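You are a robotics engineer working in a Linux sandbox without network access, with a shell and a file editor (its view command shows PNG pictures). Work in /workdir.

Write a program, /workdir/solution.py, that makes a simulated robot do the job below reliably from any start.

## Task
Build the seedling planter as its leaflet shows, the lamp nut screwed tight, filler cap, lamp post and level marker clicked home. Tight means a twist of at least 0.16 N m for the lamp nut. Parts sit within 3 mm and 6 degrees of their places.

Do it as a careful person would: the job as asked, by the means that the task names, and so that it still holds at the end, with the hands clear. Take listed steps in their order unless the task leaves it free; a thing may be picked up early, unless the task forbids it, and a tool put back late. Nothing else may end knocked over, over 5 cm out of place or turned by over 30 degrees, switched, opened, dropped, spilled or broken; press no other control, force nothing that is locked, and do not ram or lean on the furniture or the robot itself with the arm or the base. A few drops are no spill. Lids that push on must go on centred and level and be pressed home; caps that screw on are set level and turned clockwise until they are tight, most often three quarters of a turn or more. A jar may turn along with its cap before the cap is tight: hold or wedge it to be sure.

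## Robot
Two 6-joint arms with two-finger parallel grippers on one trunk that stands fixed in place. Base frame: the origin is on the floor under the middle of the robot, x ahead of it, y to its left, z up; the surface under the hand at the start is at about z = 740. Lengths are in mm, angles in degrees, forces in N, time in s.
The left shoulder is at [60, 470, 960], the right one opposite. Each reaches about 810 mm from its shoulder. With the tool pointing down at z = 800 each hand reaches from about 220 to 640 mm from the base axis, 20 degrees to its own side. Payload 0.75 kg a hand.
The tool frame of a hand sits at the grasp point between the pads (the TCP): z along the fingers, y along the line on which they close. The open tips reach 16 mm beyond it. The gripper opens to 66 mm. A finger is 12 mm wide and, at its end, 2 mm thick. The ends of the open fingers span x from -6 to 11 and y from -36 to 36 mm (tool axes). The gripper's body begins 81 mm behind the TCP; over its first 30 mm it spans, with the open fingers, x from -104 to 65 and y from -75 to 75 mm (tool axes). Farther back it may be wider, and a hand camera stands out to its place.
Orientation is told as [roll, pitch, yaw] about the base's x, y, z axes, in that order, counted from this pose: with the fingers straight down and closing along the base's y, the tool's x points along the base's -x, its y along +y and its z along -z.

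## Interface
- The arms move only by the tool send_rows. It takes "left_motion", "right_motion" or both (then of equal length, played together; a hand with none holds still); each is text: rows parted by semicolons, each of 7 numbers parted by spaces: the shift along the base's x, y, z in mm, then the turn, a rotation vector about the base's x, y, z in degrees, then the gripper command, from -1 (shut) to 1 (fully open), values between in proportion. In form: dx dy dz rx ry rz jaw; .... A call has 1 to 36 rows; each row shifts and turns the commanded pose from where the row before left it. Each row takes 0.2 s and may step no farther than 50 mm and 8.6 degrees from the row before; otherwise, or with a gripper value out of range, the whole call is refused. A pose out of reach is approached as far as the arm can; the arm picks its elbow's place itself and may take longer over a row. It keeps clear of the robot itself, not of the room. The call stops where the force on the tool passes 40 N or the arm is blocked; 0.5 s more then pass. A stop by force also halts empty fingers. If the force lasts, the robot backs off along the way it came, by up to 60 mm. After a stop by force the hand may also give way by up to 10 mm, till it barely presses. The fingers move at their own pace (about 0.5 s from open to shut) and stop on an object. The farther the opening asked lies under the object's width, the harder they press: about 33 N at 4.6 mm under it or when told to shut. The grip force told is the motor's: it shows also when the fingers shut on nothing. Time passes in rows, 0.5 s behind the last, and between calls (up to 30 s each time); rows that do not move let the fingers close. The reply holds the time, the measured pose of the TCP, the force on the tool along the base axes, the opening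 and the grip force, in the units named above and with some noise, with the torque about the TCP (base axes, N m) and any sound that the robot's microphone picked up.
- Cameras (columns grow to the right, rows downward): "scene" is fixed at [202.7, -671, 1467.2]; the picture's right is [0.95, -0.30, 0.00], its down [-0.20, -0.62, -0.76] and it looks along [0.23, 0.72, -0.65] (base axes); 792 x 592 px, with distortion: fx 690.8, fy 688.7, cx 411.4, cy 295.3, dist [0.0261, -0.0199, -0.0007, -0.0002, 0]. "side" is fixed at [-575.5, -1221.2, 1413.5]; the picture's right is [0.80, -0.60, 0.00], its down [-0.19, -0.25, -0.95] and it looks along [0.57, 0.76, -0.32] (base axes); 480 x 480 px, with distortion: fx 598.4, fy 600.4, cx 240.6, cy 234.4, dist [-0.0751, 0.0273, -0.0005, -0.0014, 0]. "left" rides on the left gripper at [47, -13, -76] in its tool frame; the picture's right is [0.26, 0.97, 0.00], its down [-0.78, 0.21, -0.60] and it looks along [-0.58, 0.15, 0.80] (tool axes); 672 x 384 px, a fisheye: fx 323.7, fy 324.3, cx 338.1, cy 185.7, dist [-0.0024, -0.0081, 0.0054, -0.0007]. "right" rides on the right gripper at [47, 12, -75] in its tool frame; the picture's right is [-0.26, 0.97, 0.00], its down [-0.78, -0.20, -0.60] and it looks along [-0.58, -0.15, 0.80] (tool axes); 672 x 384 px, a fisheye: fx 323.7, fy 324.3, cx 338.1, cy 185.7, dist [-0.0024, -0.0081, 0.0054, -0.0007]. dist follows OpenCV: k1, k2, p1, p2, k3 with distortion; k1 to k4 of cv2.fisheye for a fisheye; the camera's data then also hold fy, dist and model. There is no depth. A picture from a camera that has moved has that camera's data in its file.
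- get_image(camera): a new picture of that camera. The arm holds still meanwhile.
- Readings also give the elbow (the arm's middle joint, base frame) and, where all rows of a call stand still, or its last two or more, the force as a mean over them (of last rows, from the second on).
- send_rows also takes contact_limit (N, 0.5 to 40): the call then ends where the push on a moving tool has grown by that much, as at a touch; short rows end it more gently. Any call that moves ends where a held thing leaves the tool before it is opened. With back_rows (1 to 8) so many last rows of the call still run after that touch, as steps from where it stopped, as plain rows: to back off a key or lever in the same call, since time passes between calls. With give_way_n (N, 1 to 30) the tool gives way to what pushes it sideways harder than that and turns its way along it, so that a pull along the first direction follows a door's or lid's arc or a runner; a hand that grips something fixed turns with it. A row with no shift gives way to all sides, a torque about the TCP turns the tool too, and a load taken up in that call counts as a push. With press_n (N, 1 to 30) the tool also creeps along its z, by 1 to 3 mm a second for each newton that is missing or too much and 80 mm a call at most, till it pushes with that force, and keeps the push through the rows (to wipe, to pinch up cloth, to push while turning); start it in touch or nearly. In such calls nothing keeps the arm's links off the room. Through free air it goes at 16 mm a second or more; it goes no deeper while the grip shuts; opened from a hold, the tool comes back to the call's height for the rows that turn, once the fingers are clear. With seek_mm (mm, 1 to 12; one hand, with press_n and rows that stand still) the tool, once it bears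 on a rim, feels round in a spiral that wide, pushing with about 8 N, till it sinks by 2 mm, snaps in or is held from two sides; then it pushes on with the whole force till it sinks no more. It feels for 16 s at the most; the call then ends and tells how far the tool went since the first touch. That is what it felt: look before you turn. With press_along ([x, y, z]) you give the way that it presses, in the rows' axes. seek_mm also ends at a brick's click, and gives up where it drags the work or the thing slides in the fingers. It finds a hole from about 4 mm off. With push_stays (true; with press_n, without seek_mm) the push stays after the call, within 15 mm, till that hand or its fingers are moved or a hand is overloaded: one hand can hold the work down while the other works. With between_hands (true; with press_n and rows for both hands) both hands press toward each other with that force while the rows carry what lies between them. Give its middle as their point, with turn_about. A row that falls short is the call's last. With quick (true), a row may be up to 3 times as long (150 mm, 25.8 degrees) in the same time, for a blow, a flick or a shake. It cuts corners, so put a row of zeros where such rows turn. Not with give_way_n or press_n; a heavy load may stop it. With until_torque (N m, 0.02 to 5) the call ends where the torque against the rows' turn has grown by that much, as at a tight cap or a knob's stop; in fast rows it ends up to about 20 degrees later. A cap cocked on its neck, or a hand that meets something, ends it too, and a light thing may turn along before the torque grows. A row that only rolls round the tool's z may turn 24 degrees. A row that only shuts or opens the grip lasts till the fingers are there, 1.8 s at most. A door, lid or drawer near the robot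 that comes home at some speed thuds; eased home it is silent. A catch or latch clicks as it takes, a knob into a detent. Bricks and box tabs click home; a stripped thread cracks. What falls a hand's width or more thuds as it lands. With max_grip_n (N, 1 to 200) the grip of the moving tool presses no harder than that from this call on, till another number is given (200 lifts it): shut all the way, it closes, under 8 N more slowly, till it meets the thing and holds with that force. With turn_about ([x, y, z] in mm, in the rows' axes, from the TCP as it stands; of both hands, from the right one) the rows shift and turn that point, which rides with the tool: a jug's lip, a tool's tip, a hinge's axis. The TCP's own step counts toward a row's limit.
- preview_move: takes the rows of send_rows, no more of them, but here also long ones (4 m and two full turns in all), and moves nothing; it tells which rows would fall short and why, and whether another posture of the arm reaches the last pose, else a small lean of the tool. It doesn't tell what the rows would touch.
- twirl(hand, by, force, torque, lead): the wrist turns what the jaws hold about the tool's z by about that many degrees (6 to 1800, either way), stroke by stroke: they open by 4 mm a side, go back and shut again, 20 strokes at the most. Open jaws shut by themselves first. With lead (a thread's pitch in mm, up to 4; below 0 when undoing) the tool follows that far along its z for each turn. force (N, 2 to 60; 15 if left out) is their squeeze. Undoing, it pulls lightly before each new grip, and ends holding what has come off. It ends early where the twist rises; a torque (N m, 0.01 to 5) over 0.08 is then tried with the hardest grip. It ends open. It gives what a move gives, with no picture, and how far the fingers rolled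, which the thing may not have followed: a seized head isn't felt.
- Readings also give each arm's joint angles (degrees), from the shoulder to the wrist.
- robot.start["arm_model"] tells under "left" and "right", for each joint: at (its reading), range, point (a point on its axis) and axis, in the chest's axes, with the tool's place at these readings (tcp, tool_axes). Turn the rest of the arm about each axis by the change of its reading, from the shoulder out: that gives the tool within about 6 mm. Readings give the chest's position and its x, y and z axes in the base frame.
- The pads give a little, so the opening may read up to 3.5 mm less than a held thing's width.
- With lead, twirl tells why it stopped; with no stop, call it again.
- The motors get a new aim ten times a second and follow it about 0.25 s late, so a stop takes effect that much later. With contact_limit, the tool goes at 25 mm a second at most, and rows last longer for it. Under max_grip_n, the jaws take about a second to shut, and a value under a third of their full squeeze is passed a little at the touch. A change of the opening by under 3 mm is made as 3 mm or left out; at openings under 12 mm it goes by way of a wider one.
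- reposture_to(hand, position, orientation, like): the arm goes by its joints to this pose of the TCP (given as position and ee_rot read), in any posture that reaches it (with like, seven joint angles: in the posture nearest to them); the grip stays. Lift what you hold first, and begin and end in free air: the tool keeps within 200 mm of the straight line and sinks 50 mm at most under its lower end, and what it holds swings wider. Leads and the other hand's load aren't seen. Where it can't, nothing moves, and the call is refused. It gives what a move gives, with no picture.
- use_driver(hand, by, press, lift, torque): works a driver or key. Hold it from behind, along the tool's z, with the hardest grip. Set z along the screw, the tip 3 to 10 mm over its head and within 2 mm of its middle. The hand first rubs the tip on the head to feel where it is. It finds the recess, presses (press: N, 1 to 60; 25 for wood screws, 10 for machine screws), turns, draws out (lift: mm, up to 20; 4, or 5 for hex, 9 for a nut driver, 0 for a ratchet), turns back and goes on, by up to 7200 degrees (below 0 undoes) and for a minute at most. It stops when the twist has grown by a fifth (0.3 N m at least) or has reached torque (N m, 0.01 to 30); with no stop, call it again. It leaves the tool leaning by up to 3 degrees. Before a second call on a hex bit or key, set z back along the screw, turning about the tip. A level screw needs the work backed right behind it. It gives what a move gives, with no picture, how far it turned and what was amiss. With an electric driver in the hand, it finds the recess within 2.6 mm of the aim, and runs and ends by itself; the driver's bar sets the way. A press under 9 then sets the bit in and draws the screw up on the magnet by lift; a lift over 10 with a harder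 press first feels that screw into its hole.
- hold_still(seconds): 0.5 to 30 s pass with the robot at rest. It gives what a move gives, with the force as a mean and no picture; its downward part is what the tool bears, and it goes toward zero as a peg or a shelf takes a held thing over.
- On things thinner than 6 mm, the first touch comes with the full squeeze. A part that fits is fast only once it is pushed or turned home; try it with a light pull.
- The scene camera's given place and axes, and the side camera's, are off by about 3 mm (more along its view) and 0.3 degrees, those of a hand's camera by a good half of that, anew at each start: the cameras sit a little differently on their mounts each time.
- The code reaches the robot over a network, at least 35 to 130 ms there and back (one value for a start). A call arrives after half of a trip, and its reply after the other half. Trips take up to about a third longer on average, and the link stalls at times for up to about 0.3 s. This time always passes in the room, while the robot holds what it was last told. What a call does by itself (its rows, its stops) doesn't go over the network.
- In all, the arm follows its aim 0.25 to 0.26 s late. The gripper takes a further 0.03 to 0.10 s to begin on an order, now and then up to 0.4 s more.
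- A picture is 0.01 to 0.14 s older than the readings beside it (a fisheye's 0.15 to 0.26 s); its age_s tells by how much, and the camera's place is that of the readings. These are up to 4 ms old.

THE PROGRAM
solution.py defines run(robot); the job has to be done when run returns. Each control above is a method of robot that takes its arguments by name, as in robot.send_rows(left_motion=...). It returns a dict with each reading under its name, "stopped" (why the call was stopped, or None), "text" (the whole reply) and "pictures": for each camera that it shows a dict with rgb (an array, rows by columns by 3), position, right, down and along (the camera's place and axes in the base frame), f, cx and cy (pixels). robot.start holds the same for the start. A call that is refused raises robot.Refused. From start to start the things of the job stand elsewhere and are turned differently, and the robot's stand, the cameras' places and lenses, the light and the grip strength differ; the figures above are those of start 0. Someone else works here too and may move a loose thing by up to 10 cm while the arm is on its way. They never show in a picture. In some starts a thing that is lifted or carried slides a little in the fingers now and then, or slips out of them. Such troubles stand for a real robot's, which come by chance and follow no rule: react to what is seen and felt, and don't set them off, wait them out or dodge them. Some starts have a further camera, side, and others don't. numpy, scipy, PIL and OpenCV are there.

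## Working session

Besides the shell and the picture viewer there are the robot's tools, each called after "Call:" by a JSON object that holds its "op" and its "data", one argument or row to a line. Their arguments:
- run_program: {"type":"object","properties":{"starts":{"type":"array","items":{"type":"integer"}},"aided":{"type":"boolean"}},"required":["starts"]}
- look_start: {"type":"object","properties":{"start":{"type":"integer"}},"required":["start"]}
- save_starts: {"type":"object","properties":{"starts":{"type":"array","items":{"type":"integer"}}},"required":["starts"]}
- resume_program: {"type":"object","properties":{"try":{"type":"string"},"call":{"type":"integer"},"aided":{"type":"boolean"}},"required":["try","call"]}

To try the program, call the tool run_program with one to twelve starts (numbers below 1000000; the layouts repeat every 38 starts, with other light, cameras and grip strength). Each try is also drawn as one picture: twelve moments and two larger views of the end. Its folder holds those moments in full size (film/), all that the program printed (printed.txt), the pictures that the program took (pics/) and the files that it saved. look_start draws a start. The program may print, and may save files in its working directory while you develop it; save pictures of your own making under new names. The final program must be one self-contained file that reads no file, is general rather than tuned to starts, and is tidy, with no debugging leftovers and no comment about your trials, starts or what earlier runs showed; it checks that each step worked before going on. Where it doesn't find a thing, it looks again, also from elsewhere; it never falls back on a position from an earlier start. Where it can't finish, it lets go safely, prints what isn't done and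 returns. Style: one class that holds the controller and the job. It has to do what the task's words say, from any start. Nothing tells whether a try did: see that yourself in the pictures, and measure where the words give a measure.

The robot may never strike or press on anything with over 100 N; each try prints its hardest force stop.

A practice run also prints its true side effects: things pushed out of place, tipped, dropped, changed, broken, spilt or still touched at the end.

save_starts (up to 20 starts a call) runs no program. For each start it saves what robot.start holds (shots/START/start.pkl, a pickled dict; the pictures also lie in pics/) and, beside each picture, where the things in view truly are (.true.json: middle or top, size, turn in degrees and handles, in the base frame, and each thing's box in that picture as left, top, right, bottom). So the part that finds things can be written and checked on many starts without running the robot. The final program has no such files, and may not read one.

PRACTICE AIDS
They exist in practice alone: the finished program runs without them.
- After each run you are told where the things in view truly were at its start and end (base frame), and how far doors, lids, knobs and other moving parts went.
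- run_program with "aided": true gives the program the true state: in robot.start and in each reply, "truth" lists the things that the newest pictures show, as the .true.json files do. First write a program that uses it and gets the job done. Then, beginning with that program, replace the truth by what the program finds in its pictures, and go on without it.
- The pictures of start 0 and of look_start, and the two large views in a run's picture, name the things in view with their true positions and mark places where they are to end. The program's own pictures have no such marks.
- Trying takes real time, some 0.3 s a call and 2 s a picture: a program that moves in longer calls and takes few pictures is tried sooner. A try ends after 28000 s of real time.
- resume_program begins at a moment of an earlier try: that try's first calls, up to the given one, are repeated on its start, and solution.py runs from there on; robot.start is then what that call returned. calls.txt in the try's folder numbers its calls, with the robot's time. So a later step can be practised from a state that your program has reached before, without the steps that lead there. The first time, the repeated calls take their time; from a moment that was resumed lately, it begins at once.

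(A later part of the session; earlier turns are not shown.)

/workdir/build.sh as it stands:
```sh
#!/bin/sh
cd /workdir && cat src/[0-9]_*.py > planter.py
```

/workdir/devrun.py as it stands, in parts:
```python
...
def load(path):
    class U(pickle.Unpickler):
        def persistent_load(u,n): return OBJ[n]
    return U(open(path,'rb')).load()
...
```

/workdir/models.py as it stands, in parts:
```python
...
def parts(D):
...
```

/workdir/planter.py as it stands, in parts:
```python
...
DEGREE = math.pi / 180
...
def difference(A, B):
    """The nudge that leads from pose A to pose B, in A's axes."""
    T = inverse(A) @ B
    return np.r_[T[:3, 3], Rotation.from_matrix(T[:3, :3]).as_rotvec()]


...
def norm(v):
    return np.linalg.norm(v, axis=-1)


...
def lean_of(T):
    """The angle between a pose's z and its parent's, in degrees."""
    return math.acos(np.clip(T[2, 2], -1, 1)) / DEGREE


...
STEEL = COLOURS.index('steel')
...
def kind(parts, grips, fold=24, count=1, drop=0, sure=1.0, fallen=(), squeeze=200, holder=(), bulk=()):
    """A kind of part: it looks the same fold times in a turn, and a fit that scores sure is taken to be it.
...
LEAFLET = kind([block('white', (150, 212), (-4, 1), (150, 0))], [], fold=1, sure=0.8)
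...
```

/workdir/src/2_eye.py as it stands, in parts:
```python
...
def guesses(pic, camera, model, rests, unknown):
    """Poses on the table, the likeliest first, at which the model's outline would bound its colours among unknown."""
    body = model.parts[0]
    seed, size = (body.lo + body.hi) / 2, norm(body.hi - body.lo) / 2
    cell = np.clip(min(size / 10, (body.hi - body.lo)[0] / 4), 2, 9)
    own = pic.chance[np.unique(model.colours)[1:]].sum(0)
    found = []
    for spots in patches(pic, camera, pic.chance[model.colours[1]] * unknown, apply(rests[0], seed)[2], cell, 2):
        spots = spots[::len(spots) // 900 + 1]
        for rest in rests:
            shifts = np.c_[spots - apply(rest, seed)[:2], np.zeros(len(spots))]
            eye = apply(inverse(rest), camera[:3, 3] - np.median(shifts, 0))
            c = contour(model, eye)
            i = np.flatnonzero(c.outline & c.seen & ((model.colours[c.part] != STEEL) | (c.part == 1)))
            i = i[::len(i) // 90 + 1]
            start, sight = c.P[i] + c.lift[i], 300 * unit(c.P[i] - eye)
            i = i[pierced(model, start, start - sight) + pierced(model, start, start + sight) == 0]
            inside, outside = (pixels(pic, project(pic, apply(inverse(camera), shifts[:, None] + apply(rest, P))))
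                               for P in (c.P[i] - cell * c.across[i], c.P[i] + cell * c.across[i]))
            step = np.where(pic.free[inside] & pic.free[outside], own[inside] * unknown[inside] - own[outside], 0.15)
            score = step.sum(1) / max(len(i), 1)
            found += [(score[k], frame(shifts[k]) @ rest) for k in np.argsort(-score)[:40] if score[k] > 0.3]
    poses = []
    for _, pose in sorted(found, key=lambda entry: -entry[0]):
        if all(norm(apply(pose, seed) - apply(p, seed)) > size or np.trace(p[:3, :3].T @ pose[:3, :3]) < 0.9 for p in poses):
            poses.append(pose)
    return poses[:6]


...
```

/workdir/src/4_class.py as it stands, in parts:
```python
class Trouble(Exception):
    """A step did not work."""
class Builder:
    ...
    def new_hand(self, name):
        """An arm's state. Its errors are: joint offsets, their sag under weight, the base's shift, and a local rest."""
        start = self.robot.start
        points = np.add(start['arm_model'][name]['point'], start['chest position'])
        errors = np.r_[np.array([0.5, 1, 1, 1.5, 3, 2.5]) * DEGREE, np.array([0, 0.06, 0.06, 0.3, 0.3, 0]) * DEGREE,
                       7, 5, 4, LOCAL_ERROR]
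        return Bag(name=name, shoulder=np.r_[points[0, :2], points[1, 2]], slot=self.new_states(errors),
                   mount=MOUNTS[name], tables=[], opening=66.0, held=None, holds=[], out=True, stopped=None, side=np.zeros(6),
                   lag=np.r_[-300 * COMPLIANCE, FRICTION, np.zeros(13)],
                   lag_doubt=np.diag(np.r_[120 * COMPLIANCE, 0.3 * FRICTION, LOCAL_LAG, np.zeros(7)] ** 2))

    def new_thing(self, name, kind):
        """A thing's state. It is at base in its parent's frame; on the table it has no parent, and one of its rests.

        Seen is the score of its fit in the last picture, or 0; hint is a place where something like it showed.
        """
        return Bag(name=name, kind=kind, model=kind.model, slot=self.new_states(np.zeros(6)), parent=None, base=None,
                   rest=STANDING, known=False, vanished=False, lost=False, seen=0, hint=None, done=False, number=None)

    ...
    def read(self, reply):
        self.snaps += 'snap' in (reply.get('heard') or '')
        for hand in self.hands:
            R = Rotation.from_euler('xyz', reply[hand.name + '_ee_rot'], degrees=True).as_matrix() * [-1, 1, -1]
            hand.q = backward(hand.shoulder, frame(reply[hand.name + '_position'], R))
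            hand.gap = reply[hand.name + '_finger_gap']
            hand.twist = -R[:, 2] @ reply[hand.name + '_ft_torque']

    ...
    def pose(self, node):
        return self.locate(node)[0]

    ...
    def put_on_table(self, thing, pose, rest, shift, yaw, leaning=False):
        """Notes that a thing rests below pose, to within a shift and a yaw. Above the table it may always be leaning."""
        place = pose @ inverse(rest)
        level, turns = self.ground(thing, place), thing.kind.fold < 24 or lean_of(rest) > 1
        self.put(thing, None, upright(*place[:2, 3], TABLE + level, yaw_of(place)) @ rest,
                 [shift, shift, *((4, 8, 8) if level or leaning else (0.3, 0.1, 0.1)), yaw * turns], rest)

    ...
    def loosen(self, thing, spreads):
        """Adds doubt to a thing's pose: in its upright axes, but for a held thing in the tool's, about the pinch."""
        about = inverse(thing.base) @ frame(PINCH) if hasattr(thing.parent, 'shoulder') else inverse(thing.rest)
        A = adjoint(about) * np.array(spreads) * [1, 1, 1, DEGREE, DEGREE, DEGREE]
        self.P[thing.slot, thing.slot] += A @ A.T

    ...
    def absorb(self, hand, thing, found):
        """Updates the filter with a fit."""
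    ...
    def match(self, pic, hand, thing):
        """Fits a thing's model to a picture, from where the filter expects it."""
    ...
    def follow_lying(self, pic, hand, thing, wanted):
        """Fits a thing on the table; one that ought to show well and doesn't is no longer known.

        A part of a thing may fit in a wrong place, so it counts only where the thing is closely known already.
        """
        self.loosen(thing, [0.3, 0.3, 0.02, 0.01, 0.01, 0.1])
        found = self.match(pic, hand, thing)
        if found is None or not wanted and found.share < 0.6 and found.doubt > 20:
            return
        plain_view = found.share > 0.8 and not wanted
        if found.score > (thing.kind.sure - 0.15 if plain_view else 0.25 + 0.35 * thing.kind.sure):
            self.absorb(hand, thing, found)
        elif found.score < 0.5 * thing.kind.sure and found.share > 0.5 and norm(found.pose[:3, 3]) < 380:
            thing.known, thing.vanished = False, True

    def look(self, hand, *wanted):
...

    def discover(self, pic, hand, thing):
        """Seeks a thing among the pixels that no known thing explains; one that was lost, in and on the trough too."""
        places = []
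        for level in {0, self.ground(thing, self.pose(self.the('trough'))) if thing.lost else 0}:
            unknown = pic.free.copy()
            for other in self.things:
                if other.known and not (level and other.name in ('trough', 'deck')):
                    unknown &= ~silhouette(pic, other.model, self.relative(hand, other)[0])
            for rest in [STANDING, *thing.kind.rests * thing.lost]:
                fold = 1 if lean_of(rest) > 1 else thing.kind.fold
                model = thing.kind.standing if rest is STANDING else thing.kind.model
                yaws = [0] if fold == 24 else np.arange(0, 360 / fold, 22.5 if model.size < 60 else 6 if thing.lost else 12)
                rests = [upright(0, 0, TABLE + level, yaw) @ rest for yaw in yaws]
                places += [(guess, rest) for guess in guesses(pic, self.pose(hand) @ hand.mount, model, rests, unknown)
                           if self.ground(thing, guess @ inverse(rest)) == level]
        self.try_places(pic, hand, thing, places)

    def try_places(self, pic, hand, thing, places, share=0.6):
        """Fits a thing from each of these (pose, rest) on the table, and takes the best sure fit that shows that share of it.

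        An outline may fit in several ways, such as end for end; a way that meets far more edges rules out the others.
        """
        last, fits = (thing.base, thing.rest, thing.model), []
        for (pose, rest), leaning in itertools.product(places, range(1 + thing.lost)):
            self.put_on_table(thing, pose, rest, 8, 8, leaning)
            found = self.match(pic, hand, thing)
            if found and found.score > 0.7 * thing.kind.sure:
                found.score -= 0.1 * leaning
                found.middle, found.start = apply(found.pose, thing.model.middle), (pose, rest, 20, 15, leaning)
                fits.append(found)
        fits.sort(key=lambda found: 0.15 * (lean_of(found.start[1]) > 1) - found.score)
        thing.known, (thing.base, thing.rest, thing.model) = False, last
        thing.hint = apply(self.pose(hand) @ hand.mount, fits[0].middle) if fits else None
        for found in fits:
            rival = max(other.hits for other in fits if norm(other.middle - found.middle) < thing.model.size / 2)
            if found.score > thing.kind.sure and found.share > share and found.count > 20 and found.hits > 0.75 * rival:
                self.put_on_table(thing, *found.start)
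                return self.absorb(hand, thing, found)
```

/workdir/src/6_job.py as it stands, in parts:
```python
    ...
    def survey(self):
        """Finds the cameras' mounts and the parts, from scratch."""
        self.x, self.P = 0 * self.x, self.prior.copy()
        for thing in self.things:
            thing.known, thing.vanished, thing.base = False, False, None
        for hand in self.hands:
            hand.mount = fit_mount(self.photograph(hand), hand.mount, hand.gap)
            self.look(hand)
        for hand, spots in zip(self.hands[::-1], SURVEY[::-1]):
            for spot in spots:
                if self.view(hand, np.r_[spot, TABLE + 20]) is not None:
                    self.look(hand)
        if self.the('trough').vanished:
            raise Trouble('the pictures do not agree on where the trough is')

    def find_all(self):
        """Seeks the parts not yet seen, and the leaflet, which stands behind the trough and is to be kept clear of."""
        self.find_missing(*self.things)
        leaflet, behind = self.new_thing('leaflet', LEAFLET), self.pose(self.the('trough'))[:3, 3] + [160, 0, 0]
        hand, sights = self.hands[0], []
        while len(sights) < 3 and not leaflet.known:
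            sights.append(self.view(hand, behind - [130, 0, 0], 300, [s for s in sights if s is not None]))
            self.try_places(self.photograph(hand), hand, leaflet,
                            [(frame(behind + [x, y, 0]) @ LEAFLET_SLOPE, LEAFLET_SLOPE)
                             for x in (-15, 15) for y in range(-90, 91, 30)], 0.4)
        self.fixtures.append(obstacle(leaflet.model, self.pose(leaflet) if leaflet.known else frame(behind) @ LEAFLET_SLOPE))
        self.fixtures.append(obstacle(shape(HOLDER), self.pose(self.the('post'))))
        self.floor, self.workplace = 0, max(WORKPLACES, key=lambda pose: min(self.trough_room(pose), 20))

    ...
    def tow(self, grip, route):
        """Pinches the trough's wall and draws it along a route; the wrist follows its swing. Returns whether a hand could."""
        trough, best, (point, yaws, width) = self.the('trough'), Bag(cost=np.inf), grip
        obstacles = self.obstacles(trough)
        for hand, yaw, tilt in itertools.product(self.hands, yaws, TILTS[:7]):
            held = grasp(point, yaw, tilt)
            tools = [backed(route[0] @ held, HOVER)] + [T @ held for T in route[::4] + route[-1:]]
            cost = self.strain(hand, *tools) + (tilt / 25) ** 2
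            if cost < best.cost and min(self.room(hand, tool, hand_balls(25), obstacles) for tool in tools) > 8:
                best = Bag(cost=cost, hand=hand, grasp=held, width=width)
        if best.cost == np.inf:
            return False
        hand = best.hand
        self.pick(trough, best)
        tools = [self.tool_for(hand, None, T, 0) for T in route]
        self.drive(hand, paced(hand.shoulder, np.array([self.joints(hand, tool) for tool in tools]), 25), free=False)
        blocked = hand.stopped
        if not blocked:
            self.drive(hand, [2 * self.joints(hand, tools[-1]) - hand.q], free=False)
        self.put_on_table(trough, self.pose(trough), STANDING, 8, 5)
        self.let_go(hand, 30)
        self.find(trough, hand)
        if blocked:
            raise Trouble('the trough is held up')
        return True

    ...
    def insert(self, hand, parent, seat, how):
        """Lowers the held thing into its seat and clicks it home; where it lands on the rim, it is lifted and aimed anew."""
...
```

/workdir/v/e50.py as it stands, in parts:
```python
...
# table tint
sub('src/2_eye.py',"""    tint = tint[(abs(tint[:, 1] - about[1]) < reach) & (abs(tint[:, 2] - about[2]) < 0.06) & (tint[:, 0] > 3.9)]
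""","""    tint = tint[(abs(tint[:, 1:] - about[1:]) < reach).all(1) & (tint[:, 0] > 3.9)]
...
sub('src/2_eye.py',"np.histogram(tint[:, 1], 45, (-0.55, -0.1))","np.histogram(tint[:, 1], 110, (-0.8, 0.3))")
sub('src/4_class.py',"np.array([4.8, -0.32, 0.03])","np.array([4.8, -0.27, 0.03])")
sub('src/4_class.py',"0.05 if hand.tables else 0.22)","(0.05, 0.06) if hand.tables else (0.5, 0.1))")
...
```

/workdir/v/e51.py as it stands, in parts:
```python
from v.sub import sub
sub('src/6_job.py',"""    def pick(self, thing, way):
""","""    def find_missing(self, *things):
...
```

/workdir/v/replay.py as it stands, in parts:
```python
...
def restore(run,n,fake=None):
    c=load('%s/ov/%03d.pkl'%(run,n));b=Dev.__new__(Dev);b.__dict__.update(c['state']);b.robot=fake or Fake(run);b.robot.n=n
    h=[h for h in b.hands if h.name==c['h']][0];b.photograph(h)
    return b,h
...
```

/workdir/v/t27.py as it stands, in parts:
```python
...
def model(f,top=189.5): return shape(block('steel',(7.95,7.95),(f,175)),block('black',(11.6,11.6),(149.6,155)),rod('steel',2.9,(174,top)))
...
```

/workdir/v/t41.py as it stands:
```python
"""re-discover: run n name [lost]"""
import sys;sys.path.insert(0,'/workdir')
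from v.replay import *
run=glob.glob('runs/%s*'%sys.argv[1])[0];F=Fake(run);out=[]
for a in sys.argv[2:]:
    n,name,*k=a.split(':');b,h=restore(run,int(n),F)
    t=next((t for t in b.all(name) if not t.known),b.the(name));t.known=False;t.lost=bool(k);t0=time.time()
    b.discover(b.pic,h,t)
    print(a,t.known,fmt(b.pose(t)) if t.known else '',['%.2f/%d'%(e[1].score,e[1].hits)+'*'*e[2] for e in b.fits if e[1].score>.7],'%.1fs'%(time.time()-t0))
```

```bash
cd /workdir && python - <<'EOF'
import sys;sys.path.insert(0,'/workdir')
from v.replay import *
X=[]
for run in sorted(glob.glob('runs/03[2-7]*')):
    cks=sorted(glob.glob(run+'/ck_*.pkl'))
    if len(cks)>15:
        c=load(cks[-1])['state'];X+=[c['x'][h.slot][:15]/np.r_[[DEGREE]*12,1,1,1] for h in c['hands']]
X=np.array(X);print(len(X));print(X.mean(0).round(2));print(X.std(0).round(2));print(abs(X).max(0).round(2))
EOF
cat > v/e52.py <<'EOF'
from v.sub import sub
sub('src/4_class.py',"""        A part of a thing may fit in a wrong place, so it counts only where the thing is closely known already.
        \"\"\"
        self.loosen(thing, [0.3, 0.3, 0.02, 0.01, 0.01, 0.1])
        found = self.match(pic, hand, thing)
        if found is None or not wanted and found.share < 0.6 and found.doubt > 20:
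            return
        plain_view = found.share > 0.8 and not wanted
        if found.score > (thing.kind.sure - 0.15 if plain_view else 0.25 + 0.35 * thing.kind.sure):
            self.absorb(hand, thing, found)
        elif found.score < 0.5 * thing.kind.sure and found.share > 0.5 and norm(found.pose[:3, 3]) < 380:
            thing.known, thing.vanished = False, True
""","""        A weak or partial fit may lie in a wrong place, so it counts only where the thing is closely known already.
        \"\"\"
        self.loosen(thing, [0.3, 0.3, 0.02, 0.01, 0.01, 0.1])
        found, sure = self.match(pic, hand, thing), thing.kind.sure
        if found is None:
            return
        plain_view = found.share > 0.8 and not wanted
        if found.score > (sure - 0.15 if plain_view else 0.25 + 0.35 * sure):
            if wanted or found.doubt < 20 or found.share > 0.6 and found.score > sure + 0.1:
                self.absorb(hand, thing, found)
                thing.sightings += plain_view and found.score > sure
        elif found.score < 0.5 * sure and found.share > 0.5 or plain_view and not thing.sightings:
            if norm(found.pose[:3, 3]) < 380:
                thing.known, thing.vanished = False, True
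""")
sub('src/4_class.py',"""        for thing in self.things:
            if not thing.known:
                self.discover(pic, hand, thing)
        return""","""        # The best fits are taken first: they set the arm's errors right, and explain what others might be mistaken for.
        for margin in (0.25, 0):
            for thing in self.things:
                if not thing.known and (margin or thing.hint is not None):
                    self.discover(pic, hand, thing, thing.kind.sure + margin)
        return""")
sub('src/4_class.py',"""    def discover(self, pic, hand, thing):
        \"\"\"Seeks a thing among the pixels that no known thing explains; one that was lost, in and on the trough too.\"\"\"
        places = []
""","""    def discover(self, pic, hand, thing, least):
        \"\"\"Seeks a thing where it last was, and among the pixels that no known thing explains; if lost, on the trough too.\"\"\"
        places = [] if thing.base is None else [(self.pose(thing), thing.rest)]
""")
sub('src/4_class.py',"""        self.try_places(pic, hand, thing, places)

    def try_places(self, pic, hand, thing, places, share=0.6):
        \"\"\"Fits a thing from each of these (pose, rest) on the table, and takes the best sure fit that shows that share of it.
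""","""        self.try_places(pic, hand, thing, places, least)

    def try_places(self, pic, hand, thing, places, least, share=0.6):
        \"\"\"Fits a thing from each of these (pose, rest) on the table; takes the best with at least that score and share seen.
""")
sub('src/4_class.py',"if found.score > thing.kind.sure and found.share > share","if found.score > least and found.share > share")
sub('src/4_class.py',"""                self.put_on_table(thing, *found.start)
""","""                self.put_on_table(thing, *found.start)
                thing.sightings = 0
""")
sub('src/4_class.py',"        last, fits = (thing.base, thing.rest, thing.model), []\n",
"        last, fits = (None if thing.base is None else self.pose(thing), thing.rest, thing.model), []\n")
sub('src/4_class.py',"""        thing.known, (thing.base, thing.rest, thing.model) = False, last
""","""        thing.known, self.x[thing.slot], (thing.base, thing.rest, thing.model) = False, 0, last
""")
sub('src/4_class.py',"lost=False, seen=0, hint=None,","lost=False, seen=0, sightings=0, hint=None,")
sub('src/4_class.py',"""        Seen is the score of its fit in the last picture, or 0; hint is a place where something like it showed.
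""","""        Seen is the score of its fit in the last picture, or 0, and sightings count the plain views that have borne it out.
        Hint is a place where something like it showed.
""")
sub('src/6_job.py',"for y in range(-90, 91, 30)], 0.4)","for y in range(-90, 91, 30)], LEAFLET.sure, 0.4)")
sub('src/4_class.py',"np.array([0.5, 1, 1, 1.5, 3, 2.5]) * DEGREE","np.array([0.6, 0.7, 0.7, 3, 2.5, 3]) * DEGREE")
sub('src/6_job.py',"""        obstacles = self.obstacles(trough)
        for hand, yaw, tilt""","""        if norm(difference(route[0], self.pose(trough))[:3]) > 10:
            raise Trouble('the trough has been moved')
        obstacles = self.obstacles(trough)
        for hand, yaw, tilt""")
# the collar shows a standing post
sub('src/2_eye.py',"""    \"\"\"Poses on the table, the likeliest first, at which the model's outline would bound its colours among unknown.\"\"\"
    body = model.parts[0]
""","""    \"\"\"Poses on the table, the likeliest first, at which the model's outline would bound its colours among unknown.

    They start from its first part, unless that is upright steel, which mirrors the table.
    \"\"\"
    first = 1 + (model.colours[1] == STEEL and lean_of(rests[0]) < 1)
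    body = model.parts[first - 1]
""")
sub('src/2_eye.py',"pic.chance[model.colours[1]] * unknown","pic.chance[model.colours[first]] * unknown")
sub('src/2_eye.py',"| (c.part == 1)))","| (c.part == first)))")
EOF
PYTHONPATH=. python v/e52.py && ./build.sh && sed -i 's/b.discover(b.pic,h,t)/b.discover(b.pic,h,t,t.kind.sure)/' v/t41.py && python - <<'EOF'
import re
s=open('/workdir/v/replay.py').read()
s=s.replace("    h=[h for h in b.hands if h.name==c['h']][0]","    for t in b.things: t.__dict__.setdefault('sightings',1);t.__dict__.setdefault('hint',None)\n    h=[h for h in b.hands if h.name==c['h']][0]")
open('/workdir/v/replay.py','w').write(s)
EOF
python v/t41.py 037_start64 516:post:l 518:post:l 530:post:l; ls -d runs/03[2-7]* | wc -l
```

```text
68
[-0.    0.31 -0.13 -0.25  0.1   0.23  0.   -0.01 -0.04  0.08  0.09  0.   -0.44  0.1   0.86]
[0.52 0.25 0.35 2.39 1.38 2.23 0.   0.01 0.02 0.11 0.13 0.   5.99 2.61 0.99]
[ 1.06  0.77  1.03  6.67  2.98  6.45  0.    0.04  0.09  0.3   0.38  0.   17.06  9.72  3.59]
516:post:l True (264.0,-302.1,738.2 y80.6 l1.1) ['1.18/90', '1.18/112', '1.16/92', '1.18/111*'] 0.8s
518:post:l True (265.1,-302.2,735.0 y-98.0 l0.0) ['1.16/88*', '0.96/101', '1.15/87', '0.95/96', '1.13/81', '1.00/94', '1.12/87', '0.89/98'] 2.8s
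530:post:l False  ['0.83/103', '0.72/102', '0.71/27'] 1.1s
42
```

```bash
cd /workdir && ls runs | tail -40 && wc -l src/*.py planter.py
```

```text
033_start38
033_start58
033_start66
033_start68
034_start41
034_start58
034_start66
034_start68
035_start38
035_start49
035_start53
035_start55
035_start56
035_start61
035_start62
035_start69
036_start38
036_start40
036_start42
036_start43
036_start44
036_start45
036_start46
036_start48
036_start51
036_start52
036_start54
036_start57
037_start39
037_start42
037_start45
037_start48
037_start51
037_start59
037_start60
037_start63
037_start64
037_start65
037_start67
037_start70
   248 src/1_geo.py
   284 src/2_eye.py
   245 src/3_models.py
   429 src/4_class.py
   171 src/5_plan.py
   495 src/6_job.py
  1872 planter.py
  3744 total
```

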